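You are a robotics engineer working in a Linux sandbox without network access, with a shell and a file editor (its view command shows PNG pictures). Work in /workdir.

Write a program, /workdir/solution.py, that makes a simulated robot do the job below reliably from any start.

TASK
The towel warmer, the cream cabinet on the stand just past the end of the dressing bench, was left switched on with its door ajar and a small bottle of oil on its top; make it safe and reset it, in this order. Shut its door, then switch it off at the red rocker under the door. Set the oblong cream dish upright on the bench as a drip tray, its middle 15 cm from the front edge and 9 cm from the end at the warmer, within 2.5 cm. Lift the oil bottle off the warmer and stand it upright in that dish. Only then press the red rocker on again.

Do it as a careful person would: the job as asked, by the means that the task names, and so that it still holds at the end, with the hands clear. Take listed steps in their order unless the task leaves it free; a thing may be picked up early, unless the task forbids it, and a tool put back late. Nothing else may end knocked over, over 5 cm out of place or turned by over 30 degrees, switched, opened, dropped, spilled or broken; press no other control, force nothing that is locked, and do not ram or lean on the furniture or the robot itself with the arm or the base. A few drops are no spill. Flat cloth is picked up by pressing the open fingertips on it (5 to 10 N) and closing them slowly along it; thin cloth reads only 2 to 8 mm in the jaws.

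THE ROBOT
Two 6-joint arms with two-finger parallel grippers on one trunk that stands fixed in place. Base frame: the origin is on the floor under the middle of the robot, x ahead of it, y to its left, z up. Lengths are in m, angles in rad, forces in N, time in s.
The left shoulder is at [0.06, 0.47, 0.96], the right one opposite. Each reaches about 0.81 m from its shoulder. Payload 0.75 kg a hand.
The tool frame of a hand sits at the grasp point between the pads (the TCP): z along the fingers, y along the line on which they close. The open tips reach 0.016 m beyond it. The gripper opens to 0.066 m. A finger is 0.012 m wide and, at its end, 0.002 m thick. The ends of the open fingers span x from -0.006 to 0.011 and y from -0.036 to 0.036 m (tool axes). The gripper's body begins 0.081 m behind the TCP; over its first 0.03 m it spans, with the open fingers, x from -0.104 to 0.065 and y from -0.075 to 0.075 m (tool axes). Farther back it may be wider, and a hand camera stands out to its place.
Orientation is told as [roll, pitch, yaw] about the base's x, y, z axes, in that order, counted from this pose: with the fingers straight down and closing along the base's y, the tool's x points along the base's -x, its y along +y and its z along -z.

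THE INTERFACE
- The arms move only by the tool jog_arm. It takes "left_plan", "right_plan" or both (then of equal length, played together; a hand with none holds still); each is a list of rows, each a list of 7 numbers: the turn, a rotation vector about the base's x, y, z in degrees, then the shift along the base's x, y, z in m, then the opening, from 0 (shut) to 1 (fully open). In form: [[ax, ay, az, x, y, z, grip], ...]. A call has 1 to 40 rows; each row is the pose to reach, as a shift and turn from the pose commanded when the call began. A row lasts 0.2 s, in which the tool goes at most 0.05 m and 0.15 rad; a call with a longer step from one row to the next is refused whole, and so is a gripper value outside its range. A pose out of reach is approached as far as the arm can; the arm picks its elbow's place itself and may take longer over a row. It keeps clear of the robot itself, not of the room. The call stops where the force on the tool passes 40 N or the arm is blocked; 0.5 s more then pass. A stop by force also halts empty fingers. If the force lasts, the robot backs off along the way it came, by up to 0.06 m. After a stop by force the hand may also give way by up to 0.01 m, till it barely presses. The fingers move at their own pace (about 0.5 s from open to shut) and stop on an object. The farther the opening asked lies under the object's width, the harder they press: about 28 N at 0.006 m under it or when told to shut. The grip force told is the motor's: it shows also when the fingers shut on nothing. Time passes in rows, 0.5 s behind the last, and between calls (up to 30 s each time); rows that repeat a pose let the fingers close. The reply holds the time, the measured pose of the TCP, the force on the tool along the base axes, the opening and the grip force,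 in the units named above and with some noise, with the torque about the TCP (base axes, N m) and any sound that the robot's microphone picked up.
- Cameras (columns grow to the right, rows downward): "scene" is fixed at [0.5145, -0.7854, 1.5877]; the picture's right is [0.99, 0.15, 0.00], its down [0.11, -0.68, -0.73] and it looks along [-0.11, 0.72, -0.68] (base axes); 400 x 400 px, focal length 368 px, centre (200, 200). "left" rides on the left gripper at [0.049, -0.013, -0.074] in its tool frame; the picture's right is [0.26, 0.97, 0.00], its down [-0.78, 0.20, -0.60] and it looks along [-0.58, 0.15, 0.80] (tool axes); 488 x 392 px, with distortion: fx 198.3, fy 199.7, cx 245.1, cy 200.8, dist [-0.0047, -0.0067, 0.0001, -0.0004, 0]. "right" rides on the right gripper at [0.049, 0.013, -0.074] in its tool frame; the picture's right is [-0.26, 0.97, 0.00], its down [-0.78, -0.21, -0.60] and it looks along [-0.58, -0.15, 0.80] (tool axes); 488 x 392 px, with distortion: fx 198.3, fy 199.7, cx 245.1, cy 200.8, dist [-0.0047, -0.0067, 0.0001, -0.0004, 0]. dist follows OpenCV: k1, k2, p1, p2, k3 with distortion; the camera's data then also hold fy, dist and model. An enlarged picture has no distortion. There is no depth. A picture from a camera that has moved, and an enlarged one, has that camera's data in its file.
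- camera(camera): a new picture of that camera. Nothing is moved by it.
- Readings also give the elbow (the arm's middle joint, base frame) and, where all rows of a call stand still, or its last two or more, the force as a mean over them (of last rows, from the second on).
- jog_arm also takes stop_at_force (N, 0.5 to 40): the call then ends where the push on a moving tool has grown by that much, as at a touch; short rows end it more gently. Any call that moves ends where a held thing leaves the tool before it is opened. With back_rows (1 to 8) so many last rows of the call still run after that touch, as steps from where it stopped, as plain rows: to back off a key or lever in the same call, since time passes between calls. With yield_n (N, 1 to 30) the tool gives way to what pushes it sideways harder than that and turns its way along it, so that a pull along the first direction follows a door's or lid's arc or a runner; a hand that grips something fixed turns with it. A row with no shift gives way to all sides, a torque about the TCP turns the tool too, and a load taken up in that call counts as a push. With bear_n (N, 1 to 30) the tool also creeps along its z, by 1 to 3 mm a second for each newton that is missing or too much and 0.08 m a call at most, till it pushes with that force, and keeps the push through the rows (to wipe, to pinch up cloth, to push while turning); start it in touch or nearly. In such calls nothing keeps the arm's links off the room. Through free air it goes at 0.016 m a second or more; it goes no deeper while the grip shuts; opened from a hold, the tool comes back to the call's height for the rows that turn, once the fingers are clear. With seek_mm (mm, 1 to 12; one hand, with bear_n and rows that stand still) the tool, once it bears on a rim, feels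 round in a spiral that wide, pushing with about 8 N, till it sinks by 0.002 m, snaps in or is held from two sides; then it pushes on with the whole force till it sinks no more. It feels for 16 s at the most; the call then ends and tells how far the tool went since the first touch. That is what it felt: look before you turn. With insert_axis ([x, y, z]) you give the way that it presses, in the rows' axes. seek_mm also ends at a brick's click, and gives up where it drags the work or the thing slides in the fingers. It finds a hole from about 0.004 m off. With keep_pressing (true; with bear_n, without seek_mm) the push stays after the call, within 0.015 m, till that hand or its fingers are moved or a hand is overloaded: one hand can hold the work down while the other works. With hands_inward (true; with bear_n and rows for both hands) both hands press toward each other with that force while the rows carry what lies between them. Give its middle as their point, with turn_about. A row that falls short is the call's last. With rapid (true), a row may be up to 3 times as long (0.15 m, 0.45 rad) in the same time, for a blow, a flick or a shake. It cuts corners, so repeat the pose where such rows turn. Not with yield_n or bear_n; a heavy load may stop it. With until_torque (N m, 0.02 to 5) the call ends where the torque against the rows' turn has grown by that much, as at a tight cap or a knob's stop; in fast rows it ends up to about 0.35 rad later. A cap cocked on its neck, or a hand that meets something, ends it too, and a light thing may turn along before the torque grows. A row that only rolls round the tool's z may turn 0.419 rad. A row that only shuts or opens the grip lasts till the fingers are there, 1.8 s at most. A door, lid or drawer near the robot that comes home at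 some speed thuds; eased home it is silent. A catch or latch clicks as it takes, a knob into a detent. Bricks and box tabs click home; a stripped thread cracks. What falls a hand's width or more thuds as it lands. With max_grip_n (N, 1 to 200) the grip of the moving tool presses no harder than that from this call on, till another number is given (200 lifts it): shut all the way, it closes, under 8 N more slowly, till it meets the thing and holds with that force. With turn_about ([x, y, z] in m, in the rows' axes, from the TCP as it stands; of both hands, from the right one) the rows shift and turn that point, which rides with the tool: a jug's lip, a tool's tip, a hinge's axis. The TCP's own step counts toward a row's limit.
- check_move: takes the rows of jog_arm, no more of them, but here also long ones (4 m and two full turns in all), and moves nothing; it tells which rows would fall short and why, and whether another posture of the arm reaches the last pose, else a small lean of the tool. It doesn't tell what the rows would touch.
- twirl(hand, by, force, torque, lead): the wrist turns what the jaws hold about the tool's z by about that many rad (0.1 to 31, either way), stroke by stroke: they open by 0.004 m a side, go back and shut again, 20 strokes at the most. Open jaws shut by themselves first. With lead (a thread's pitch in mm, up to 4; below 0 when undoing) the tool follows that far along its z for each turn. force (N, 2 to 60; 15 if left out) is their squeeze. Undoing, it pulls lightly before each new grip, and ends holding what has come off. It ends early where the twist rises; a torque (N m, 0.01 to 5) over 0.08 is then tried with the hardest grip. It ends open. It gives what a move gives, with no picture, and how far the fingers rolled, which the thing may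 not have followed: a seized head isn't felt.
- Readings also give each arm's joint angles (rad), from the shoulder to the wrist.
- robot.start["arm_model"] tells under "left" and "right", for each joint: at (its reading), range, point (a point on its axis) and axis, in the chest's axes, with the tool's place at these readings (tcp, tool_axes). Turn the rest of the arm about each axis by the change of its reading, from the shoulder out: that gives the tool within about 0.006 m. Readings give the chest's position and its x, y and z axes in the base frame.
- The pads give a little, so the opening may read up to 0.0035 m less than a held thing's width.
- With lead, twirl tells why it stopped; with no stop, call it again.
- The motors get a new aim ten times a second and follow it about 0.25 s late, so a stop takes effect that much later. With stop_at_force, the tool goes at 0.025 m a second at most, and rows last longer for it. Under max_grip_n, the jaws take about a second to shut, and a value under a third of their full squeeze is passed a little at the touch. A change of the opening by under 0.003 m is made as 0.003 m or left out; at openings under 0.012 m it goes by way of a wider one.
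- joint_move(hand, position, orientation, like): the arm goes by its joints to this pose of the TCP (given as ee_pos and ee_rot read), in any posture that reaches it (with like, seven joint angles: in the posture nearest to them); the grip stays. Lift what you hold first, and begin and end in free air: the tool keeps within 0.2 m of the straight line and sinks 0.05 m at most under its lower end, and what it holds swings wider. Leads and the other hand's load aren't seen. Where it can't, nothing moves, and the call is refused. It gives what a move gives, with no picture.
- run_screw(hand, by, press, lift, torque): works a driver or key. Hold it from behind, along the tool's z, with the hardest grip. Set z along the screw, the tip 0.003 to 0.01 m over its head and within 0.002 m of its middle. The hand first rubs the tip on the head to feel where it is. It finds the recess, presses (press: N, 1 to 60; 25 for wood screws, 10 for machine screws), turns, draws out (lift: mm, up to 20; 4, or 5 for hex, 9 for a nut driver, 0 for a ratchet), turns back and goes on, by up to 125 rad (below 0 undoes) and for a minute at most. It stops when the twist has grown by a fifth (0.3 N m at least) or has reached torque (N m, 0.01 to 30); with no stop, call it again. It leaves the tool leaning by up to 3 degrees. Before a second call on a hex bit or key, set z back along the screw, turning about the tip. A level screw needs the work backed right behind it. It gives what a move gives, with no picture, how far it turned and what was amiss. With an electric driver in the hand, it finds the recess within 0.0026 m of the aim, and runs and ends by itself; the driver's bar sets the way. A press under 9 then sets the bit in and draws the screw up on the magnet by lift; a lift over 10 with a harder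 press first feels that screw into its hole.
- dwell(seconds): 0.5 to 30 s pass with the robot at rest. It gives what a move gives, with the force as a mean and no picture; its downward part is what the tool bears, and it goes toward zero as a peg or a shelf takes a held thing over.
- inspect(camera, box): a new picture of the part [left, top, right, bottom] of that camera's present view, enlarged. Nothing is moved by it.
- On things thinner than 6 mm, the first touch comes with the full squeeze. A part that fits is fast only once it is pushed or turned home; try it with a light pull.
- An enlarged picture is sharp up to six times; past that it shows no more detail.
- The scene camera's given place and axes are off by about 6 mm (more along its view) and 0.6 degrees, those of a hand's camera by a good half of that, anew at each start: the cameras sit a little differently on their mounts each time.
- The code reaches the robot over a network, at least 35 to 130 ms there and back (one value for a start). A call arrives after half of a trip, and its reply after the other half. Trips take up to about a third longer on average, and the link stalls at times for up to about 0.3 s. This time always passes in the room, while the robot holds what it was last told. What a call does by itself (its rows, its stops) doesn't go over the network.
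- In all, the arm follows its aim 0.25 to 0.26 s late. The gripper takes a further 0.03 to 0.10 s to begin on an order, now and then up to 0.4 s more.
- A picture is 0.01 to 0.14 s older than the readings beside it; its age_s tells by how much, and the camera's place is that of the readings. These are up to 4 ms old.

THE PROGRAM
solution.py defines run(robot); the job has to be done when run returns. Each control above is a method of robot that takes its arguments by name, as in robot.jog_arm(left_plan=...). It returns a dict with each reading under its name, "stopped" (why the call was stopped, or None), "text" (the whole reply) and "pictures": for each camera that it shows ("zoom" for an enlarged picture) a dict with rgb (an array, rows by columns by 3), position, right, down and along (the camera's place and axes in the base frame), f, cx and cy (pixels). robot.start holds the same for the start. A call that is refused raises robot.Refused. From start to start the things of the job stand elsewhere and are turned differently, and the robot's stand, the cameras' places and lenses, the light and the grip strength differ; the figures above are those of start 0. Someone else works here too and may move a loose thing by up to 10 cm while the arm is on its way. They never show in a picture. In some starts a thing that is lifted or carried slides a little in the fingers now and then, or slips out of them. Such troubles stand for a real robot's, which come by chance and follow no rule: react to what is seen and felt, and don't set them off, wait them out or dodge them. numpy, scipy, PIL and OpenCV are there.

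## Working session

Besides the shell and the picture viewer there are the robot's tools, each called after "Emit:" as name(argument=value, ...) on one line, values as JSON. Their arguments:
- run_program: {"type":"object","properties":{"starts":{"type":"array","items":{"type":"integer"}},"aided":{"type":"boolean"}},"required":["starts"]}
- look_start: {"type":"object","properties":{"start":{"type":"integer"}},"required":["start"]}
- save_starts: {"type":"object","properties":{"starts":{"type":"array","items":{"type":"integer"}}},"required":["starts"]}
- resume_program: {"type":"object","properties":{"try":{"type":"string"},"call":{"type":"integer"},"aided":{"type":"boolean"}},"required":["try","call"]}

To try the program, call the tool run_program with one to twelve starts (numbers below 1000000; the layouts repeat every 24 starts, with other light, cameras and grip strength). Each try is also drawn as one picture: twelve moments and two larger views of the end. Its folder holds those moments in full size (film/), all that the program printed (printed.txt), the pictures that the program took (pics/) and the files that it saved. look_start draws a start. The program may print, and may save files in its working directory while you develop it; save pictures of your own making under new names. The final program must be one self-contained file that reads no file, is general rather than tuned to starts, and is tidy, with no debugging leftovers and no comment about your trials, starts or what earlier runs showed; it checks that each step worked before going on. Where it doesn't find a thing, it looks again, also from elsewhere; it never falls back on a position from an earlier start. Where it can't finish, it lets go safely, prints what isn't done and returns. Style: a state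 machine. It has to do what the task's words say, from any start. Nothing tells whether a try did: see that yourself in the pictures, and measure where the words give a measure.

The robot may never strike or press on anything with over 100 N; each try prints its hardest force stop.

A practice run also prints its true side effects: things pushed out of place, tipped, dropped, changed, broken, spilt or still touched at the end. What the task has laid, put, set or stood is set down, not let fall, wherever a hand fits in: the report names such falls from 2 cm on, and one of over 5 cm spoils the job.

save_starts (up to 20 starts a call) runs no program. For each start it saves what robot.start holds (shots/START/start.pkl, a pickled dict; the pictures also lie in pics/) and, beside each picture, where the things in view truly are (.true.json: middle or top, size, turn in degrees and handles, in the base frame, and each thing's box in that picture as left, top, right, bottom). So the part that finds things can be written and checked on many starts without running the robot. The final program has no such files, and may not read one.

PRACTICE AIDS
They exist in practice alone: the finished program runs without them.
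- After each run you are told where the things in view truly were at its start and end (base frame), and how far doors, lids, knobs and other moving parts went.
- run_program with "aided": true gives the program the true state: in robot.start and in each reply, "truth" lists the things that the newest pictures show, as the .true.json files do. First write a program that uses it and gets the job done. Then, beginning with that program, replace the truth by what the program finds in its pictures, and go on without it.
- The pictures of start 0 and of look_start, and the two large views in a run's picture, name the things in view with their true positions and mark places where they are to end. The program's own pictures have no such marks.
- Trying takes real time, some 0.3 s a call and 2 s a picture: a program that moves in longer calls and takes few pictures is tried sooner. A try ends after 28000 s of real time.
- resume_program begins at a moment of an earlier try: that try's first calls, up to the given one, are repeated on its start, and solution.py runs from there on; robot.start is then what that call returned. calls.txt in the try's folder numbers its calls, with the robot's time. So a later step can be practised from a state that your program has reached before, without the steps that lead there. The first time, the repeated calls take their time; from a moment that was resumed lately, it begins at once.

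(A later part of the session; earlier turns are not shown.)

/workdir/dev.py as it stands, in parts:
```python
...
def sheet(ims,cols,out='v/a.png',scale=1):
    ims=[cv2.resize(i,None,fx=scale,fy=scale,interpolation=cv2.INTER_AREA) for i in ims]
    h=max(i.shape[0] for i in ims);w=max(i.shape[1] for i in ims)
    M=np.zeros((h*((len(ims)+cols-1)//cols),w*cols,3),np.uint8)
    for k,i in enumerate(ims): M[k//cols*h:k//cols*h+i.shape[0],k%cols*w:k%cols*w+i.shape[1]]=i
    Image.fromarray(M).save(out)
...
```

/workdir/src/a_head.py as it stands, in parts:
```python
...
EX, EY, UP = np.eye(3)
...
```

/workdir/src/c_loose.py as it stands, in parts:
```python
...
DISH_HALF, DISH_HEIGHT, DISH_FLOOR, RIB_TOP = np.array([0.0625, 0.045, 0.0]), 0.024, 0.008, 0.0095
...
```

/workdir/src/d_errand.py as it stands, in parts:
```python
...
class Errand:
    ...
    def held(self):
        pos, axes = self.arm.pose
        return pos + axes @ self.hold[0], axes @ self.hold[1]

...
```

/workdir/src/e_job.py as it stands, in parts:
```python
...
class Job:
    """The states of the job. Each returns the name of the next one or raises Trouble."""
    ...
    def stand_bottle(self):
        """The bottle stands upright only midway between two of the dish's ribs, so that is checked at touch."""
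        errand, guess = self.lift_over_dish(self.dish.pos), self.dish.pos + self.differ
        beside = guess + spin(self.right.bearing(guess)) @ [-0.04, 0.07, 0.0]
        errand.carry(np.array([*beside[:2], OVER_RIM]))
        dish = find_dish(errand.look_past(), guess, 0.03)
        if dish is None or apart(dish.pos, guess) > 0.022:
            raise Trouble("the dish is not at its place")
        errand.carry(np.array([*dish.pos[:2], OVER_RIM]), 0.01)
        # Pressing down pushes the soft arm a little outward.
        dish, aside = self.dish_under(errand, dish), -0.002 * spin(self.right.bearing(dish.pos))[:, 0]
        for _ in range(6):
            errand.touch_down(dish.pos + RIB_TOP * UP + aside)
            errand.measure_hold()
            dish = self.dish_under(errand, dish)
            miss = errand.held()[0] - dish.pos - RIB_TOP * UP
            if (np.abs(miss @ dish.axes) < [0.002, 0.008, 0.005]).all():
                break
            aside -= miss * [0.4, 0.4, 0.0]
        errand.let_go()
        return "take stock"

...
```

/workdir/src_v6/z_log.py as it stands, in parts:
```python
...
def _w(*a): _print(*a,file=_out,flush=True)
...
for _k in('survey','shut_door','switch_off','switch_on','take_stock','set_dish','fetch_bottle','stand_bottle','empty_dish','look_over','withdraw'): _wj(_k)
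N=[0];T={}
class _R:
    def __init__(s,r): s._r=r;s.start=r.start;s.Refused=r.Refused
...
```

Emit:
run_program(starts=[120,121,122,123,124,125,126,127,128,129,130,131], aided=false)

```text
start 120: the program ran to its end; ended at 280 s after 238 calls; force stops 0; side effects: none; picture: runs/030_start120/film.png
truly, at the start (base frame, m): towel warmer door middle [0.488, 0.293, 0.999], turned to 25.0 degrees (shut 0.0, open 110.0); soap dish middle [0.593, -0.429, 0.862], turned 180.0 degrees; oil dropper bottle middle [0.63, 0.19, 1.18], turned 180.0 degrees; lid middle [0.63, 0.19, 1.214], turned -180.0 degrees
truly, at the end (base frame, m): towel warmer door middle [0.577, 0.279, 0.999], turned to 0.0 degrees (shut 0.0, open 110.0); towel warmer switch middle [0.578, 0.13, 0.834], turned to 7.0 degrees (shut -7.0, open 7.0); soap dish middle [0.61, -0.186, 0.862], turned 179.0 degrees; oil dropper bottle middle [0.609, -0.185, 0.899], turned 133.0 degrees
truly, parts that move: towel warmer door turns from 0 (shut) to 110 (open) degrees: 25 at the start, 0 to 25 on the way, 0 at the end; towel warmer switch turns from -7 (shut) to 7 (open) degrees: 7 at the start, -7 to 7 on the way, 7 at the end; bench top left drawer slides from 0 (shut) to 430 (open) mm: 0 at the start, 0 to 0 on the way, 0 at the end
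done

start 121: the program ran to its end; ended at 269 s after 239 calls; force stops 0; side effects: none; picture: runs/030_start121/film.png
truly, at the start (base frame, m): towel warmer door middle [0.388, 0.293, 0.999], turned to 25.0 degrees (shut 0.0, open 110.0); soap dish middle [0.468, -0.259, 0.862], turned 180.0 degrees; dressing bench top top [0.74, -0.86, 0.85], turned -180.0 degrees; oil dropper bottle middle [0.53, 0.19, 1.18], turned 180.0 degrees; lid middle [0.53, 0.19, 1.214], turned -180.0 degrees; rubber duck middle [0.629, -0.51, 0.888], turned -140.0 degrees
truly, at the end (base frame, m): towel warmer door middle [0.477, 0.279, 0.999], turned to 0.0 degrees (shut 0.0, open 110.0); towel warmer switch middle [0.478, 0.13, 0.834], turned to 7.0 degrees (shut -7.0, open 7.0); soap dish middle [0.502, -0.181, 0.862], turned -180.0 degrees; oil dropper bottle middle [0.504, -0.182, 0.899], turned 138.0 degrees
truly, parts that move: towel warmer door turns from 0 (shut) to 110 (open) degrees: 25 at the start, 0 to 25 on the way, 0 at the end; towel warmer switch turns from -7 (shut) to 7 (open) degrees: 7 at the start, -7 to 7 on the way, 7 at the end; bench top left drawer slides from 0 (shut) to 430 (open) mm: 0 at the start, 0 to 0 on the way, 0 at the end
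done

start 122: the program ran to its end; ended at 271 s after 237 calls; force stops 0; side effects: none; picture: runs/030_start122/film.png
truly, at the start (base frame, m): towel warmer door middle [0.488, 0.293, 0.999], turned to 25.0 degrees (shut 0.0, open 110.0); soap dish middle [0.537, -0.203, 0.862], turned 180.0 degrees; dressing bench top top [0.84, -0.86, 0.85], turned -180.0 degrees; oil dropper bottle middle [0.63, 0.19, 1.18], turned 180.0 degrees; lid middle [0.63, 0.19, 1.214], turned -180.0 degrees
truly, at the end (base frame, m): towel warmer door middle [0.577, 0.279, 0.999], turned to 0.0 degrees (shut 0.0, open 110.0); towel warmer switch middle [0.578, 0.13, 0.834], turned to 7.0 degrees (shut -7.0, open 7.0); soap dish middle [0.605, -0.184, 0.862], turned -179.0 degrees; dressing bench top top [0.84, -0.86, 0.85], turned -180.0 degrees; oil dropper bottle middle [0.606, -0.185, 0.899], turned 133.0 degrees
truly, parts that move: towel warmer door turns from 0 (shut) to 110 (open) degrees: 25 at the start, 0 to 25 on the way, 0 at the end; towel warmer switch turns from -7 (shut) to 7 (open) degrees: 7 at the start, -7 to 7 on the way, 7 at the end; bench top left drawer slides from 0 (shut) to 430 (open) mm: 0 at the start, 0 to 0 on the way, 0 at the end
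done

start 123: the program ran to its end; ended at 259 s after 239 calls; force stops 0; side effects: none; picture: runs/030_start123/film.png
truly, at the start (base frame, m): towel warmer door middle [0.388, 0.293, 0.999], turned to 25.0 degrees (shut 0.0, open 110.0); soap dish middle [0.417, -0.188, 0.862], turned 180.0 degrees; oil dropper bottle middle [0.53, 0.19, 1.18], turned 180.0 degrees; lid middle [0.53, 0.19, 1.214], turned -180.0 degrees
truly, at the end (base frame, m): towel warmer door middle [0.477, 0.279, 0.999], turned to 0.0 degrees (shut 0.0, open 110.0); towel warmer switch middle [0.478, 0.13, 0.834], turned to 7.0 degrees (shut -7.0, open 7.0); soap dish middle [0.503, -0.183, 0.862], turned 179.0 degrees; oil dropper bottle middle [0.504, -0.184, 0.899], turned 137.0 degrees
truly, parts that move: towel warmer door turns from 0 (shut) to 110 (open) degrees: 25 at the start, 0 to 25 on the way, 0 at the end; towel warmer switch turns from -7 (shut) to 7 (open) degrees: 7 at the start, -7 to 7 on the way, 7 at the end; bench top left drawer slides from 0 (shut) to 430 (open) mm: 0 at the start, 0 to 0 on the way, 0 at the end
done

start 124: the program ran to its end; ended at 273 s after 234 calls; force stops 0; side effects: none; picture: runs/030_start124/film.png
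truly, at the start (base frame, m): towel warmer door middle [0.438, 0.443, 0.999], turned to 25.0 degrees (shut 0.0, open 110.0); soap dish middle [0.482, -0.242, 0.862], turned 180.0 degrees; dressing bench top top [0.79, -0.71, 0.85], turned -180.0 degrees; oil dropper bottle middle [0.58, 0.34, 1.18], turned 180.0 degrees; lid middle [0.58, 0.34, 1.214], turned -180.0 degrees
truly, at the end (base frame, m): towel warmer door middle [0.527, 0.429, 0.999], turned to 0.0 degrees (shut 0.0, open 110.0); towel warmer switch middle [0.528, 0.28, 0.834], turned to 7.0 degrees (shut -7.0, open 7.0); soap dish middle [0.555, -0.031, 0.862], turned -180.0 degrees; oil dropper bottle middle [0.555, -0.031, 0.899], turned 137.0 degrees
truly, parts that move: towel warmer door turns from 0 (shut) to 110 (open) degrees: 25 at the start, 0 to 25 on the way, 0 at the end; towel warmer switch turns from -7 (shut) to 7 (open) degrees: 7 at the start, -7 to 7 on the way, 7 at the end; bench top left drawer slides from 0 (shut) to 430 (open) mm: 0 at the start, 0 to 0 on the way, 0 at the end
done

start 125: the program ran to its end; ended at 539 s after 437 calls; force stops 0; side effects: bath oil tipped; picture: runs/030_start125/film.png
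truly, at the start (base frame, m): towel warmer door middle [0.438, 0.443, 0.999], turned to 25.0 degrees (shut 0.0, open 110.0); soap dish middle [0.602, -0.167, 0.862], turned 180.0 degrees; dressing bench top top [0.79, -0.71, 0.85], turned -180.0 degrees; oil dropper bottle middle [0.58, 0.34, 1.18], turned 180.0 degrees; lid middle [0.58, 0.34, 1.214], turned -180.0 degrees
truly, at the end (base frame, m): towel warmer door middle [0.527, 0.429, 0.999], turned to 0.0 degrees (shut 0.0, open 110.0); soap dish middle [0.557, -0.031, 0.862], turned 180.0 degrees; oil dropper bottle middle [0.588, -0.024, 0.88], turned 101.0 degrees
truly, parts that move: towel warmer door turns from 0 (shut) to 110 (open) degrees: 25 at the start, 0 to 25 on the way, 0 at the end; towel warmer switch turns from -7 (shut) to 7 (open) degrees: 7 at the start, -7 to 7 on the way, -7 at the end; bench top left drawer slides from 0 (shut) to 430 (open) mm: 0 at the start, 0 to 0 on the way, 0 at the end
take stock: the bottle is not found standing
take stock: the bottle is not found standing
take stock: the bottle is not found standing
take stock: the bottle is not found standing
not done: stand the bottle, switch on

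start 126: the program ran to its end; ended at 259 s after 227 calls; force stops 0; side effects: none; picture: runs/030_start126/film.png
truly, at the start (base frame, m): towel warmer door middle [0.538, 0.343, 0.999], turned to 25.0 degrees (shut 0.0, open 110.0); soap dish middle [0.558, -0.358, 0.862], turned 180.0 degrees; dressing bench top top [0.89, -0.81, 0.85], turned -180.0 degrees; oil dropper bottle middle [0.68, 0.24, 1.18], turned 180.0 degrees; lid middle [0.68, 0.24, 1.214], turned -180.0 degrees
truly, at the end (base frame, m): towel warmer door middle [0.627, 0.329, 0.999], turned to 0.0 degrees (shut 0.0, open 110.0); towel warmer switch middle [0.628, 0.18, 0.834], turned to 7.0 degrees (shut -7.0, open 7.0); soap dish middle [0.649, -0.119, 0.862], turned -180.0 degrees; oil dropper bottle middle [0.65, -0.119, 0.899], turned 146.0 degrees
truly, parts that move: towel warmer door turns from 0 (shut) to 110 (open) degrees: 25 at the start, 0 to 25 on the way, 0 at the end; towel warmer switch turns from -7 (shut) to 7 (open) degrees: 7 at the start, -7 to 7 on the way, 7 at the end; bench top left drawer slides from 0 (shut) to 430 (open) mm: 0 at the start, 0 to 0 on the way, 0 at the end
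set the dish: the right arm was stopped in row 4 (right hand): the held thing left the tool; the commanded pose is now the measured one
take stock: the dish has left the fingers
done

start 127: the program ran to its end; ended at 269 s after 231 calls; force stops 0; side effects: none; picture: runs/030_start127/film.png
truly, at the start (base frame, m): towel warmer door middle [0.438, 0.443, 0.999], turned to 25.0 degrees (shut 0.0, open 110.0); soap dish middle [0.622, -0.184, 0.862], turned 180.0 degrees; dressing bench top top [0.79, -0.71, 0.85], turned -180.0 degrees; oil dropper bottle middle [0.58, 0.34, 1.18], turned 180.0 degrees; lid middle [0.58, 0.34, 1.214], turned -180.0 degrees
truly, at the end (base frame, m): towel warmer door middle [0.527, 0.429, 0.999], turned to 0.0 degrees (shut 0.0, open 110.0); towel warmer switch middle [0.528, 0.28, 0.834], turned to 7.0 degrees (shut -7.0, open 7.0); soap dish middle [0.553, -0.032, 0.862], turned -179.0 degrees; oil dropper bottle middle [0.552, -0.034, 0.899], turned 133.0 degrees
truly, parts that move: towel warmer door turns from 0 (shut) to 110 (open) degrees: 25 at the start, 0 to 25 on the way, 0 at the end; towel warmer switch turns from -7 (shut) to 7 (open) degrees: 7 at the start, -7 to 7 on the way, 7 at the end; bench top left drawer slides from 0 (shut) to 430 (open) mm: 0 at the start, 0 to 0 on the way, 0 at the end
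done

start 128: the program ran to its end; ended at 271 s after 234 calls; force stops 0; side effects: none; picture: runs/030_start128/film.png
truly, at the start (base frame, m): towel warmer door middle [0.488, 0.393, 0.999], turned to 25.0 degrees (shut 0.0, open 110.0); soap dish middle [0.559, -0.288, 0.862], turned 180.0 degrees; dressing bench top top [0.84, -0.76, 0.85], turned -180.0 degrees; oil dropper bottle middle [0.63, 0.29, 1.18], turned 180.0 degrees; lid middle [0.63, 0.29, 1.214], turned -180.0 degrees
truly, at the end (base frame, m): towel warmer door middle [0.577, 0.379, 0.999], turned to 0.0 degrees (shut 0.0, open 110.0); towel warmer switch middle [0.578, 0.23, 0.834], turned to 7.0 degrees (shut -7.0, open 7.0); soap dish middle [0.604, -0.086, 0.862], turned -180.0 degrees; oil dropper bottle middle [0.603, -0.087, 0.899], turned 133.0 degrees
truly, parts that move: towel warmer door turns from 0 (shut) to 110 (open) degrees: 25 at the start, 0 to 25 on the way, 0 at the end; towel warmer switch turns from -7 (shut) to 7 (open) degrees: 7 at the start, -7 to 7 on the way, 7 at the end; bench top left drawer slides from 0 (shut) to 430 (open) mm: 0 at the start, 0 to 0 on the way, 0 at the end
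done

start 129: the program ran to its end; ended at 302 s after 270 calls; force stops 0; side effects: none; picture: runs/030_start129/film.png
truly, at the start (base frame, m): towel warmer door middle [0.538, 0.293, 0.999], turned to 25.0 degrees (shut 0.0, open 110.0); soap dish middle [0.545, -0.335, 0.862], turned -180.0 degrees; dressing bench top top [0.89, -0.86, 0.85], turned -180.0 degrees; oil dropper bottle middle [0.68, 0.19, 1.18], turned 180.0 degrees
truly, at the end (base frame, m): towel warmer door middle [0.627, 0.279, 0.999], turned to 0.0 degrees (shut 0.0, open 110.0); towel warmer switch middle [0.628, 0.13, 0.834], turned to 7.0 degrees (shut -7.0, open 7.0); soap dish middle [0.653, -0.183, 0.862], turned 179.0 degrees; oil dropper bottle middle [0.655, -0.182, 0.899], turned 146.0 degrees
truly, parts that move: towel warmer door turns from 0 (shut) to 110 (open) degrees: 25 at the start, 0 to 25 on the way, 0 at the end; towel warmer switch turns from -7 (shut) to 7 (open) degrees: 7 at the start, -7 to 7 on the way, 7 at the end; bench top left drawer slides from 0 (shut) to 430 (open) mm: 0 at the start, 0 to 0 on the way, 0 at the end
done

start 130: the program ran to its end; ended at 261 s after 234 calls; force stops 0; side effects: none; picture: runs/030_start130/film.png
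truly, at the start (base frame, m): towel warmer door middle [0.388, 0.293, 0.999], turned to 25.0 degrees (shut 0.0, open 110.0); soap dish middle [0.412, -0.208, 0.862], turned 180.0 degrees; oil dropper bottle middle [0.53, 0.19, 1.18], turned 180.0 degrees; lid middle [0.53, 0.19, 1.214], turned -180.0 degrees; rubber duck middle [0.633, -0.51, 0.888], turned -140.0 degrees
truly, at the end (base frame, m): towel warmer door middle [0.477, 0.279, 0.999], turned to 0.0 degrees (shut 0.0, open 110.0); towel warmer switch middle [0.478, 0.13, 0.834], turned to 7.0 degrees (shut -7.0, open 7.0); soap dish middle [0.504, -0.184, 0.862], turned -180.0 degrees; dressing bench top top [0.74, -0.86, 0.85], turned -180.0 degrees; oil dropper bottle middle [0.505, -0.185, 0.899], turned 137.0 degrees
truly, parts that move: towel warmer door turns from 0 (shut) to 110 (open) degrees: 25 at the start, 0 to 25 on the way, 0 at the end; towel warmer switch turns from -7 (shut) to 7 (open) degrees: 7 at the start, -7 to 7 on the way, 7 at the end; bench top left drawer slides from 0 (shut) to 430 (open) mm: 0 at the start, 0 to 0 on the way, 0 at the end
done

start 131: the program ran to its end; ended at 271 s after 236 calls; force stops 0; side effects: none; picture: runs/030_start131/film.png
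truly, at the start (base frame, m): towel warmer door middle [0.438, 0.443, 0.999], turned to 25.0 degrees (shut 0.0, open 110.0); soap dish middle [0.619, -0.302, 0.862], turned 180.0 degrees; dressing bench top top [0.79, -0.71, 0.85], turned -180.0 degrees; oil dropper bottle middle [0.58, 0.34, 1.18], turned 180.0 degrees; lid middle [0.58, 0.34, 1.214], turned -180.0 degrees
truly, at the end (base frame, m): towel warmer door middle [0.527, 0.429, 0.999], turned to 0.0 degrees (shut 0.0, open 110.0); towel warmer switch middle [0.528, 0.28, 0.834], turned to 7.0 degrees (shut -7.0, open 7.0); soap dish middle [0.549, -0.035, 0.862], turned -179.0 degrees; oil dropper bottle middle [0.549, -0.034, 0.899], turned 137.0 degrees
truly, parts that move: towel warmer door turns from 0 (shut) to 110 (open) degrees: 25 at the start, 0 to 25 on the way, 0 at the end; towel warmer switch turns from -7 (shut) to 7 (open) degrees: 7 at the start, -7 to 7 on the way, 7 at the end; bench top left drawer slides from 0 (shut) to 430 (open) mm: 0 at the start, 0 to 0 on the way, 0 at the end
done
```

View /workdir/runs/030_start125/film.png

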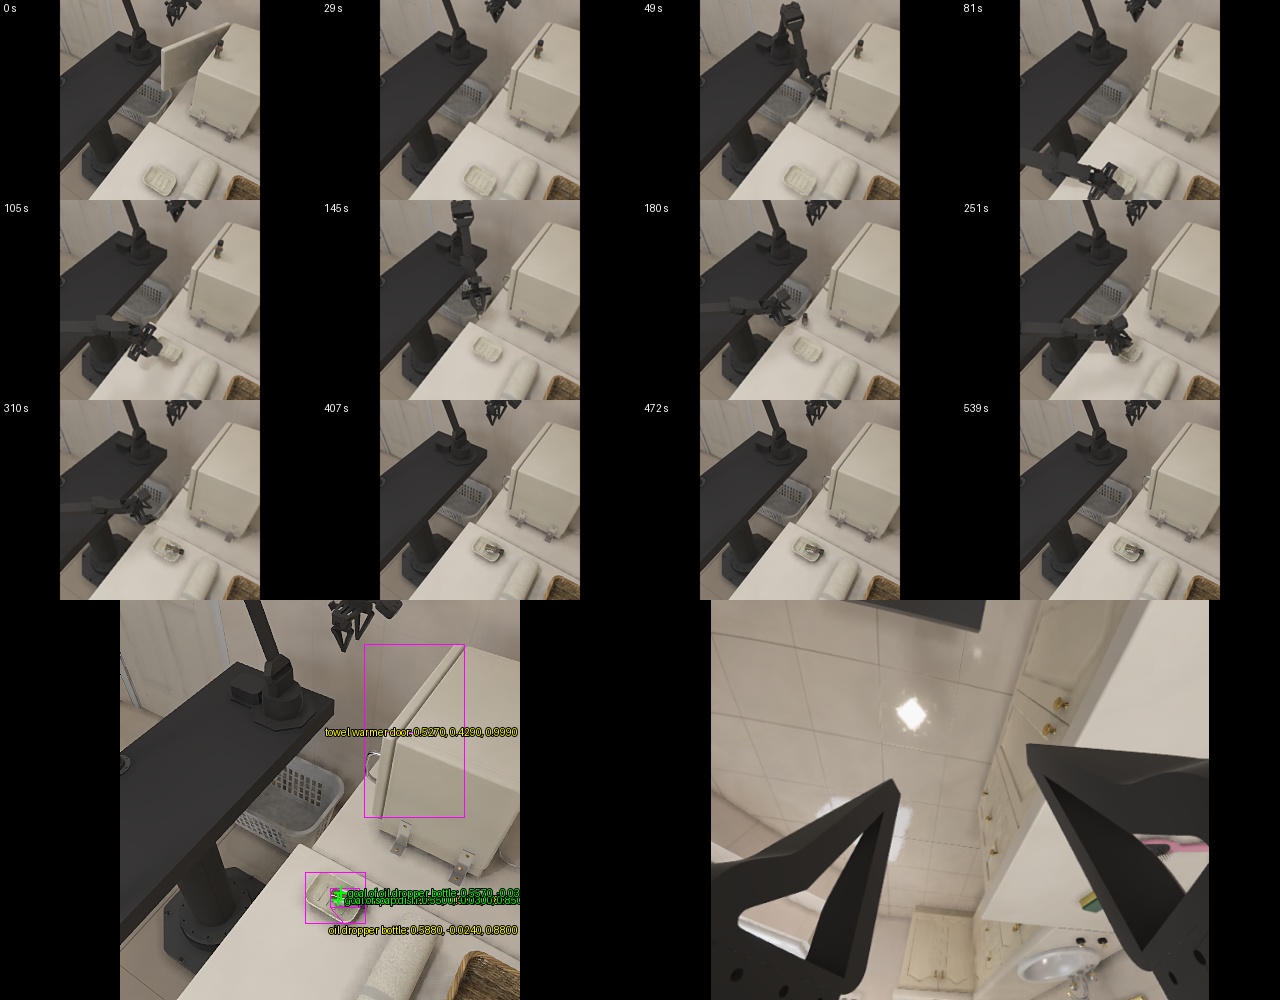

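```bash
cd /workdir; cmp solution.py final_a.py && echo same; ls runs/030_start125/pics | tr '\n' ' '; echo; sed -n 150,215p runs/030_start125/calls.txt | cut -c1-170
```

```text
same
000_left.json 000_left.png 000_right.json 000_right.png 000_scene.json 000_scene.png 002_scene.json 002_scene.png 003_zoom.json 003_zoom.png 004_zoom.json 004_zoom.png 005_zoom.json 005_zoom.png 006_zoom.json 006_zoom.png 012_left.json 012_left.png 037_scene.json 037_scene.png 038_zoom.json 038_zoom.png 039_zoom.json 039_zoom.png 040_zoom.json 040_zoom.png 041_zoom.json 041_zoom.png 046_left.json 046_left.png 048_left.json 048_left.png 049_zoom.json 049_zoom.png 052_zoom.json 052_zoom.png 069_zoom.json 069_zoom.png 070_zoom.json 070_zoom.png 075_scene.json 075_scene.png 076_zoom.json 076_zoom.png 077_zoom.json 077_zoom.png 078_zoom.json 078_zoom.png 079_zoom.json 079_zoom.png 085_right.json 085_right.png 089_right.json 089_right.png 091_right.json 091_right.png 093_right.json 093_right.png 098_right.json 098_right.png 102_right.json 102_right.png 104_right.json 104_right.png 124_scene.json 124_scene.png 125_zoom.json 125_zoom.png 126_zoom.json 126_zoom.png 127_zoom.json 127_zoom.png 128_zoom.json 128_zoom.png 134_left.json 134_left.png 137_left.json 137_left.png 139_left.json 139_left.png 142_left.json 142_left.png 146_zoom.json 146_zoom.png 149_zoom.json 149_zoom.png 151_zoom.json 151_zoom.png 153_zoom.json 153_zoom.png 156_zoom.json 156_zoom.png 158_zoom.json 158_zoom.png 174_scene.json 174_scene.png 175_zoom.json 175_zoom.png 176_zoom.json 176_zoom.png 177_zoom.json 177_zoom.png 178_zoom.json 178_zoom.png 184_right.json 184_right.png 187_right.json 187_right.png 189_right.json 189_right.png 191_right.json 191_right.png 193_right.json 193_right.png 198_zoom.json 198_zoom.png 200_zoom.json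 200_zoom.png 202_zoom.json 202_zoom.png 203_right.json 203_right.png 206_zoom.json 206_zoom.png 207_right.json 207_right.png 209_zoom.json 209_zoom.png 221_zoom.json 221_zoom.png 222_right.json 222_right.png 224_zoom.json 224_zoom.png 234_zoom.json 234_zoom.png 235_right.json 235_right.png 238_zoom.json 238_zoom.png 247_zoom.json 247_zoom.png 248_right.json 248_right.png 250_zoom.json 250_zoom.png 260_zoom.json 260_zoom.png 261_right.json 261_right.png 263_zoom.json 263_zoom.png 273_zoom.json 273_zoom.png 274_right.json 274_right.png 276_zoom.json 276_zoom.png 288_zoom.json 288_zoom.png 289_right.json 289_right.png 294_scene.json 294_scene.png 295_zoom.json 295_zoom.png 296_zoom.json 296_zoom.png 297_zoom.json 297_zoom.png 298_zoom.json 298_zoom.png 303_right.json 303_right.png 305_right.json 305_right.png 307_right.json 307_right.png 310_right.json 310_right.png 318_right.json 318_right.png 320_right.json 320_right.png 322_right.json 322_right.png 324_right.json 324_right.png 332_left.json 332_left.png 334_left.json 334_left.png 336_left.json 336_left.png 338_left.json 338_left.png 341_scene.json 341_scene.png 342_zoom.json 342_zoom.png 343_zoom.json 343_zoom.png 344_zoom.json 344_zoom.png 345_zoom.json 345_zoom.png 350_right.json 350_right.png 352_right.json 352_right.png 354_right.json 354_right.png 356_right.json 356_right.png 364_right.json 364_right.png 366_right.json 366_right.png 368_right.json 368_right.png 370_right.json 370_right.png 378_left.json 378_left.png 380_left.json 380_left.png 382_left.json 382_left.png 384_left.json 384_left.png 388_scene.json 388_scene.png 389_zoom.json 389_zoom.png 390_zoom.json 390_zoom.png 391_zoom.json 391_zoom.png 392_zoom.json 392_zoom.png 397_right.json 397_right.png 399_right.json 399_right.png 401_right.json 401_right.png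 403_right.json 403_right.png 411_right.json 411_right.png 413_right.json 413_right.png 415_right.json 415_right.png 417_right.json 417_right.png 425_left.json 425_left.png 427_left.json 427_left.png 429_left.json 429_left.png 431_left.json 431_left.png 434_scene.json 434_scene.png 435_zoom.json 435_zoom.png 436_zoom.json 436_zoom.png 437_zoom.json 437_zoom.png 438_zoom.json 438_zoom.png 443_right.json 443_right.png 445_right.json 445_right.png 447_right.json 447_right.png 449_right.json 449_right.png 457_right.json 457_right.png 459_right.json 459_right.png 461_right.json 461_right.png 463_right.json 463_right.png 471_left.json 471_left.png 473_left.json 473_left.png 475_left.json 475_left.png 477_left.json 477_left.png 
150 168.1 s camera
151 168.2 s inspect
152 168.2 s inspect
153 168.3 s inspect
154 168.4 s inspect
155 172.0 s jog_arm
156 175.1 s joint_move
157 179.7 s jog_arm
158 180.5 s jog_arm
159 180.6 s camera
160 182.5 s jog_arm
161 183.8 s jog_arm
162 183.8 s camera
163 185.1 s jog_arm
164 185.1 s camera
165 186.7 s jog_arm
166 186.8 s camera
167 188.4 s jog_arm
168 188.5 s camera
169 191.1 s jog_arm
170 192.6 s jog_arm
171 193.8 s jog_arm
172 193.8 s inspect
173 196.2 s jog_arm
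174 196.3 s inspect
175 199.2 s jog_arm
176 199.2 s inspect
177 199.9 s camera
178 202.6 s jog_arm
179 202.7 s inspect
180 203.4 s camera
181 204.9 s jog_arm
182 205.0 s inspect
183 206.7 s jog_arm
184 207.4 s jog_arm
185 208.2 s jog_arm
186 208.9 s jog_arm
187 209.7 s jog_arm
188 210.4 s jog_arm
189 211.2 s jog_arm
190 211.9 s jog_arm
191 212.7 s jog_arm
192 213.5 s jog_arm
193 213.5 s inspect
194 214.3 s camera
195 215.9 s jog_arm
196 216.0 s inspect
197 217.8 s jog_arm
198 218.5 s jog_arm
199 219.3 s jog_arm
200 220.1 s jog_arm
201 220.8 s jog_arm
202 221.6 s jog_arm
203 222.3 s jog_arm
204 223.1 s jog_arm
205 223.9 s jog_arm
206 223.9 s inspect
207 224.8 s camera
208 226.4 s jog_arm
209 226.5 s inspect
210 228.4 s jog_arm
211 229.2 s jog_arm
212 229.9 s jog_arm
213 230.7 s jog_arm
214 231.5 s jog_arm
215 232.2 s jog_arm
```

```bash
cd /workdir; python - <<'E'
from dev import *
d='runs/030_start125/pics/'
fs=['202_zoom','206_zoom','209_zoom','221_zoom','234_zoom','247_zoom','260_zoom','273_zoom','288_zoom','222_right','261_right','289_right']
ims=[np.array(Image.open(d+f+'.png').convert('RGB')) for f in fs]
ims=[cv2.resize(i,(400,int(400*i.shape[0]/i.shape[1]))) for i in ims]
for i,f in zip(ims,fs): cv2.putText(i,f,(5,20),0,.6,(255,255,0),2)
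sheet(ims,4)
E
cat >> src/z_log.py <<'E'
E
python - <<'E'
s=open('/workdir/src/z_log.py').read()
if 'dish_under' not in s:
    s=s.replace("N=[0];T={}\n","""_du=Job.dish_under
def _d(errand,dish):
    r=_du(errand,dish)
    _w(f'[{N[0]}] under foot={errand.held()[0].round(4)} up={errand.held()[1][:,2].round(3)} dish={r.pos.round(4)} sup={r.support:.2f} miss={((errand.held()[0]-r.pos-RIB_TOP*UP)@r.axes*1e3).round(1)}')
    return r
Job.dish_under=staticmethod(_d)
N=[0];T={}
""")
    open('/workdir/src/z_log.py','w').write(s)
E
./mkd.sh
```

```text
(no output)
```

View /workdir/v/a.png

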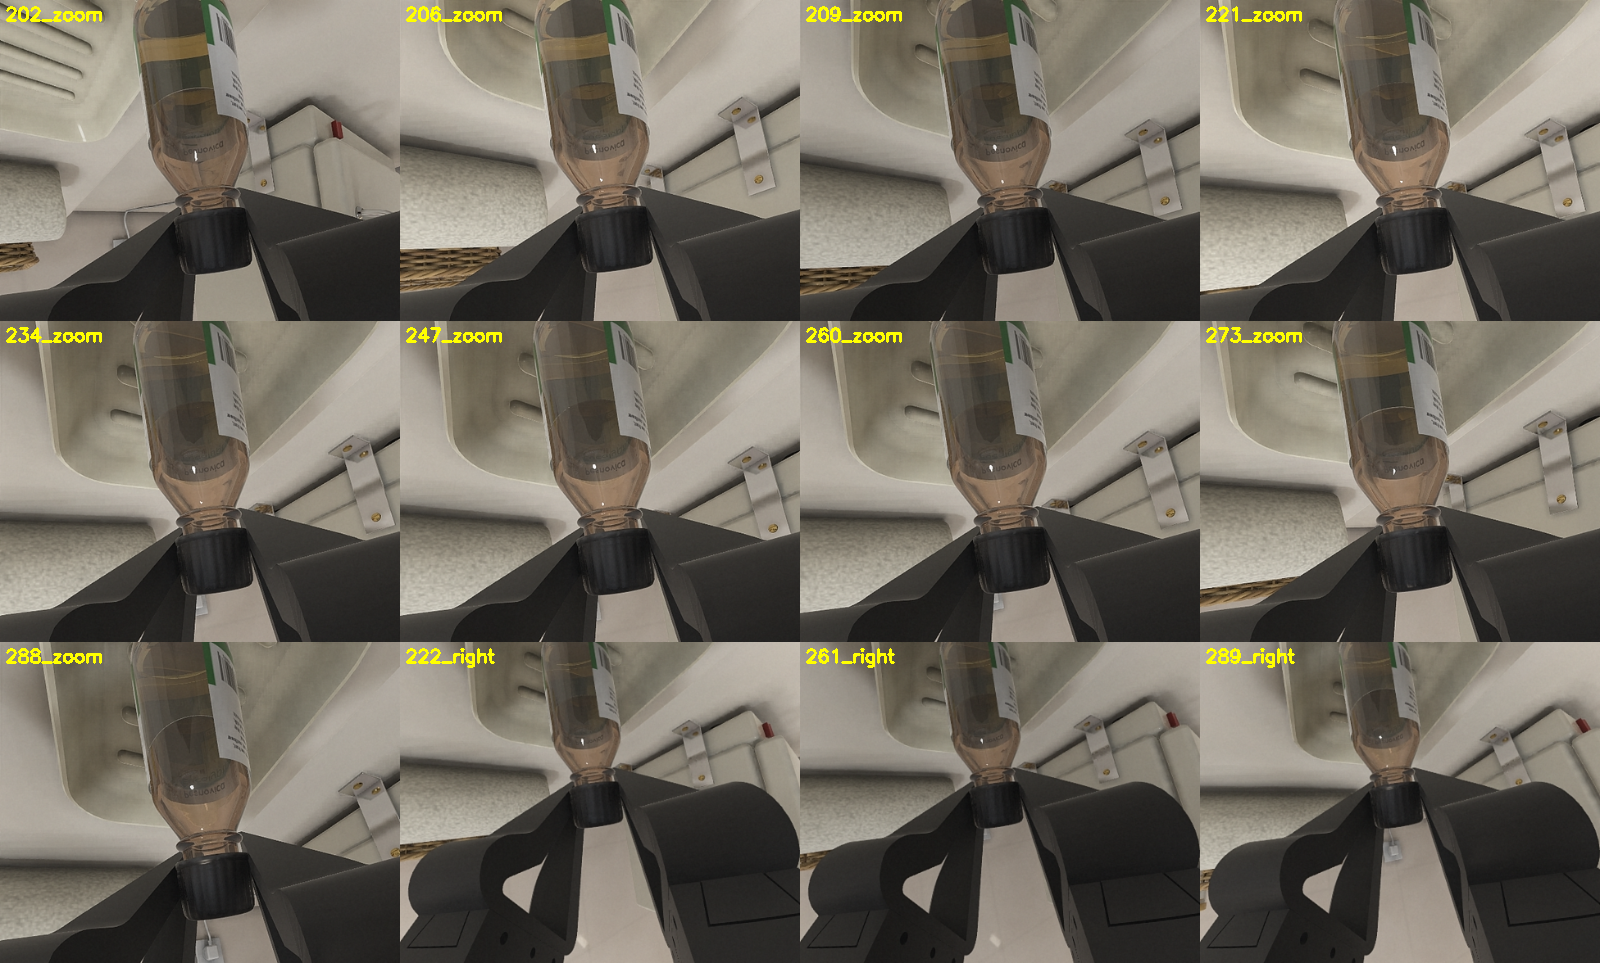

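Emit:
run_program(starts=[125], aided=true)

```text
start 125: the program ran to its end; ended at 254 s after 235 calls; force stops 0; side effects: none; picture: runs/031_start125/film.png
truly, at the start (base frame, m): towel warmer door middle [0.438, 0.443, 0.999], turned to 25.0 degrees (shut 0.0, open 110.0); soap dish middle [0.602, -0.167, 0.862], turned 180.0 degrees; dressing bench top top [0.79, -0.71, 0.85], turned -180.0 degrees; oil dropper bottle middle [0.58, 0.34, 1.18], turned 180.0 degrees; lid middle [0.58, 0.34, 1.214], turned -180.0 degrees
truly, at the end (base frame, m): towel warmer door middle [0.527, 0.429, 0.999], turned to 0.0 degrees (shut 0.0, open 110.0); towel warmer switch middle [0.528, 0.28, 0.834], turned to 7.0 degrees (shut -7.0, open 7.0); soap dish middle [0.554, -0.03, 0.862], turned 180.0 degrees; oil dropper bottle middle [0.555, -0.031, 0.899], turned 138.0 degrees
truly, parts that move: towel warmer door turns from 0 (shut) to 110 (open) degrees: 25 at the start, 0 to 25 on the way, 0 at the end; towel warmer switch turns from -7 (shut) to 7 (open) degrees: 7 at the start, -7 to 7 on the way, 7 at the end; bench top left drawer slides from 0 (shut) to 430 (open) mm: 0 at the start, 0 to 0 on the way, 0 at the end
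done
```

Emit:
save_starts(starts=[125])

```text
shots/125: start.pkl, pics/000_scene.true.json, pics/000_right.true.json, pics/000_left.true.json
```

```bash
cd /workdir; grep -A75 "===== stand_bottle" runs/031_start125/log.txt | cut -c1-170; cat util.py | head -30; sed -n 216,268p runs/030_start125/calls.txt | tr '\n' ';'
```

```text
===== stand_bottle
[155] t=167.6 r grip p=[ 0.168  -0.684   1.1659]  w=0.0656 F=[-0.3, 0.4, 0.6] 
[157] t=175.0 r glide p=[0.4139 0.0611 0.9367] err=[-1.6 -0.6  7. ] rot=0.2 w=0.0656 F=[-9.5, -15.0, 1.1] 
[158] t=175.8 r glide p=[0.4178 0.0628 0.9297] err=[ 2.4  1.  -0.1] rot=0.4 w=0.0656 F=[-10.8, -16.0, 2.3] 
[159] look right off=[-0.5  0.   0.   2.1  0.1 -2.2]
[159] sight bottle (array([0.4573, 0.1192, 0.7986]), -0.0, 0.96, 0.2)
[160] t=177.6 r grip p=[0.4243 0.0588 0.9296]  w=0.0656 F=[-8.5, -14.3, 2.6] 
[161] t=178.8 r glide p=[0.4365 0.0852 0.8969] err=[ 0.6 -2.3 -1.7] rot=0.3 w=0.0656 F=[-11.2, -19.9, 1.7] 
[162] follow bottle (array([0.4568, 0.1192, 0.7992]), -0.0, 0.96, 0.2)
[163] t=180.0 r glide p=[0.4466 0.1027 0.8814] err=[ 0.1 -1.2 -1.1] rot=0.4 w=0.0656 F=[-11.7, -21.3, 2.0] 
[164] follow bottle (array([0.4578, 0.1207, 0.7968]), -0.0, 0.86, 0.3)
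[165] t=181.7 r glide p=[0.458  0.1224 0.8662] err=[0.1 1.7 1.5] rot=0.5 w=0.0656 F=[-14.4, -23.7, 2.2] 
[166] follow bottle (array([0.4569, 0.1194, 0.7992]), -0.0, 0.98, 0.2)
      truth bottle [0.459, 0.115, 0.84] 1
      truth lid [0.458, 0.116, 0.875] 1
[167] t=184.4 r grip p=[0.458  0.1235 0.8667]  w=0.0197 F=[-13.2, -23.7, 3.4] 
      truth bottle [0.459, 0.111, 0.847] 1
      truth lid [0.459, 0.112, 0.882] 1
[168] t=185.7 r glide p=[0.459  0.1197 0.8742] err=[  1.3  -2.7 -11.9] rot=1.4 w=0.0197 F=[6.9, 11.6, -8.4] 
      truth bottle [0.46, 0.115, 0.862] 1
      truth lid [0.459, 0.114, 0.897] 1
[169] t=186.9 r glide p=[0.4588 0.1223 0.889 ] err=[1.1 0.  2.8] rot=0.6 w=0.0197 F=[0.0, -2.0, -9.3] 
[170] hold bottle d=[-4.1 -0.5  4.7] turn=[ 0.  -8.7  0. ] up=[-0.09  -0.133  0.987] foot=[0.4623 0.1248 0.8222]  0.89
      truth bottle [0.458, 0.116, 0.931] 8
      truth lid [0.46, 0.12, 0.966] 8
[171] t=189.1 r glide p=[0.4595 0.1285 0.9575] err=[0.  2.7 0.9] rot=0.4 w=0.0197 F=[-15.6, -23.5, -4.2] 
      truth lid [0.46, 0.12, 0.965] 8
[172] hold bottle d=[ 5.8 -0.5 -5.4] turn=[ 0.5  8.  -0.6] up=[0.062 0.117 0.991] foot=[0.4532 0.1156 0.8909]  0.89
      truth bottle [0.475, 0.003, 0.928] 1
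      truth lid [0.475, 0.004, 0.963] 1
[173] t=192.1 r glide p=[0.476  0.0107 0.9547] err=[-1.3  2.4 -3.2] rot=0.2 w=0.0197 F=[14.9, 17.7, -1.8] 
      truth bottle [0.478, -0.001, 0.932] 0
      truth lid [0.478, -0.001, 0.967] 0
[174] t=192.9 r glide p=[0.4789 0.0065 0.9583] err=[ 1.6 -1.9  0.5] rot=0.2 w=0.0197 F=[14.6, 17.2, -3.3] 
[175] hold bottle d=[-1.4  1.2 -0.5] turn=[-0.1 -0.3  0.2] up=[-0.004 -0.008  1.   ] foot=[0.4757 0.003  0.8918]  0.82
      truth bottle [0.552, -0.029, 0.934] 1
      truth lid [0.552, -0.029, 0.968] 1
[177] t=196.3 r glide p=[ 0.5534 -0.0213  0.9609] err=[-2.6  1.1  4.4] rot=1.0 w=0.0197 F=[-17.7, -14.5, -2.3] 
      truth bottle [0.555, -0.031, 0.932] 1
      truth lid [0.555, -0.03, 0.967] 1
[178] t=197.0 r glide p=[ 0.5564 -0.023   0.9598] err=[ 0.4 -0.6  3.4] rot=0.7 w=0.0197 F=[-5.6, -4.0, 2.9] 
      truth lid [0.555, -0.03, 0.967] 0
[179] hold bottle d=[ 1.  -0.7 -0. ] turn=[ 0.2  0.5 -0.3] up=[ 0.001 -0.002  1.   ] foot=[ 0.5525 -0.0267  0.8926]  0.88
      truth bottle [0.555, -0.031, 0.931] 1
      truth lid [0.555, -0.03, 0.965] 1
[180] under foot=[ 0.5525 -0.0267  0.8926] up=[ 0.001 -0.002  1.   ] dish=[ 0.553  -0.0258  0.8489] sup=0.46 miss=[-0.4 -1.  34.2]
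      truth bottle [0.553, -0.033, 0.911] 2
      truth lid [0.553, -0.032, 0.945] 2
[181] t=199.1 r glide p=[ 0.555  -0.0252  0.9384] err=[-0.3 -1.9 -3.3] rot=1.3 w=0.0197 F=[3.5, 3.1, 6.4] 
[182] hold bottle d=[0.1 0.5 0.4] turn=[-0.2 -0.5  0.2] up=[-0.01   0.011  1.   ] foot=[ 0.5516 -0.0299  0.8709]  0.89
      truth bottle [0.554, -0.032, 0.906] 2
      truth lid [0.554, -0.031, 0.94] 2
[183] t=200.7 r glide p=[ 0.5552 -0.0238  0.9329] err=[-0.4 -0.6 -3.1] rot=0.8 w=0.0197 F=[-17.3, -15.5, -1.2] 
      truth bottle [0.555, -0.031, 0.904] 1
      truth lid [0.555, -0.03, 0.938] 1
[184] t=201.5 r _play p=[ 0.5564 -0.0235  0.9307] lag=[ 1.2  0.2 -0.2] w=0.0197 F=[-0.9, -2.5, 4.9] 
      truth bottle [0.555, -0.031, 0.903] 1
      truth lid [0.555, -0.03, 0.937] 1
[185] t=202.2 r _play p=[ 0.5566 -0.0233  0.93  ] lag=[1.3 0.4 1.1] w=0.0197 F=[0.0, 0.8, 5.3] 
      truth bottle [0.555, -0.031, 0.902] 1
      truth lid [0.555, -0.03, 0.936] 1
[186] t=203.0 r _play p=[ 0.5559 -0.0223  0.9299] lag=[0.6 1.4 3. ] w=0.0197 F=[3.9, 2.3, 6.3] 
      truth bottle [0.555, -0.031, 0.9] 1
      truth lid [0.555, -0.03, 0.934] 1
[187] t=203.9 r _play p=[ 0.5559 -0.0224  0.9278] lag=[0.7 1.2 2.9] w=0.0197 F=[4.4, 3.4, 5.7] 
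      truth bottle [0.555, -0.03, 0.9] 1
[188] t=204.7 r _play p=[ 0.5561 -0.0223  0.9277] lag=[0.8 1.3 4.8] w=0.0197 F=[4.4, 3.4, 6.1] 
[188] t=204.7 r feel p=[ 0.5561 -0.0223  0.9277] err=[ 0.5  0.9 26.7] rot=0.8 w=0.0197 F=[4.4, 3.4, 6.1] 
[189] hold bottle d=[ 0.2 -0.4  0.3] turn=[-0.   0.2 -0. ] up=[-0.011  0.005  1.   ] foot=[ 0.5533 -0.0266  0.8598]  0.82
[190] under foot=[ 0.5533 -0.0266  0.8598] up=[-0.011  0.005  1.   ] dish=[ 0.5514 -0.0258  0.8502] sup=0.65 miss=[ 1.9 -0.9  0.1]
      truth bottle [0.555, -0.031, 0.899] 1
      truth lid [0.555, -0.031, 0.934] 1
[191] t=208.6 r grip p=[ 0.5558 -0.0227  0.9255]  w=0.0659 F=[2.6, 2.0, 0.5] 
[192] t=210.5 r glide p=[ 0.5158 -0.0569  0.9752] err=[0.1 1.3 4.6] rot=0.4 w=0.0659 F=[14.8, 15.4, -4.4] 
===== take_stock
[193] t=213.9 r glide p=[ 0.2389 -0.309   1.1637] err=[ 1.2 -0.3  3.7] rot=1.3 w=0.0659 F=[1.0, 0.8, -9.5] 
import json,pickle,numpy as np,cv2
from PIL import Image
np.set_printoptions(precision=4,suppress=True,linewidth=200)
def loadpic(png):
    c=json.load(open(png[:-4]+'.json'))
    c={k:(np.array(v) if isinstance(v,list) else v) for k,v in c.items()}
    c['rgb']=np.array(Image.open(png).convert('RGB'))
    return c
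def proj(c,P):
    P=np.atleast_2d(P)-c['position']
    x,y,z=P@c['right'],P@c['down'],P@c['along']
    x=x/z;y=y/z
    if 'dist' in c:
        k1,k2,p1,p2,k3=c['dist'];r2=x*x+y*y;s=1+k1*r2+k2*r2*r2
        x,y=x*s,y*s
    return np.c_[c['cx']+c['f']*x,c['cy']+c.get('fy',c['f'])*y]
def ray(c,uv):
    uv=np.atleast_2d(uv).astype(float)
    x=(uv[:,0]-c['cx'])/c['f'];y=(uv[:,1]-c['cy'])/c.get('fy',c['f'])
    return x[:,None]*c['right']+y[:,None]*c['down']+c['along']
def onz(c,uv,z):
    d=ray(c,uv);t=(z-c['position'][2])/d[:,2]
    return c['position']+t[:,None]*d
def truth(i,cam='scene'):
    return {x['name']:x for x in json.load(open(f'shots/{i}/pics/000_{cam}.true.json'))['things']}
def start(i): return pickle.load(open(f'shots/{i}/start.pkl','rb'))
import glob
def mosaic(d,first=1):
    fs=sorted(glob.glob(d+'/pics/*_zoom.png'))[first-1:first+3]
    ps=[loadpic(f) for f in fs]
216 233.0 s jog_arm;217 233.7 s jog_arm;218 233.8 s inspect;219 234.6 s camera;220 236.0 s jog_arm;221 236.1 s inspect;222 238.1 s jog_arm;223 238.8 s jog_arm;224 239.6 s jog_arm;225 240.3 s jog_arm;226 241.1 s jog_arm;227 241.9 s jog_arm;228 242.6 s jog_arm;229 243.4 s jog_arm;230 243.4 s inspect;231 244.2 s camera;232 245.7 s jog_arm;233 245.8 s inspect;234 247.6 s jog_arm;235 248.3 s jog_arm;236 249.1 s jog_arm;237 250.0 s jog_arm;238 250.9 s jog_arm;239 251.7 s jog_arm;240 252.4 s jog_arm;241 253.2 s jog_arm;242 253.3 s inspect;243 254.1 s camera;244 255.3 s jog_arm;245 255.3 s inspect;246 257.4 s jog_arm;247 258.1 s jog_arm;248 259.1 s jog_arm;249 260.0 s jog_arm;250 260.7 s jog_arm;251 261.5 s jog_arm;252 262.2 s jog_arm;253 263.0 s jog_arm;254 263.8 s jog_arm;255 264.5 s jog_arm;256 264.6 s inspect;257 265.4 s camera;258 269.1 s jog_arm;259 271.5 s jog_arm;260 275.1 s jog_arm;261 277.8 s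 joint_move;262 277.9 s camera;263 278.0 s inspect;264 278.0 s inspect;265 278.1 s inspect;266 278.2 s inspect;267 281.9 s jog_arm;268 284.7 s joint_move;
```

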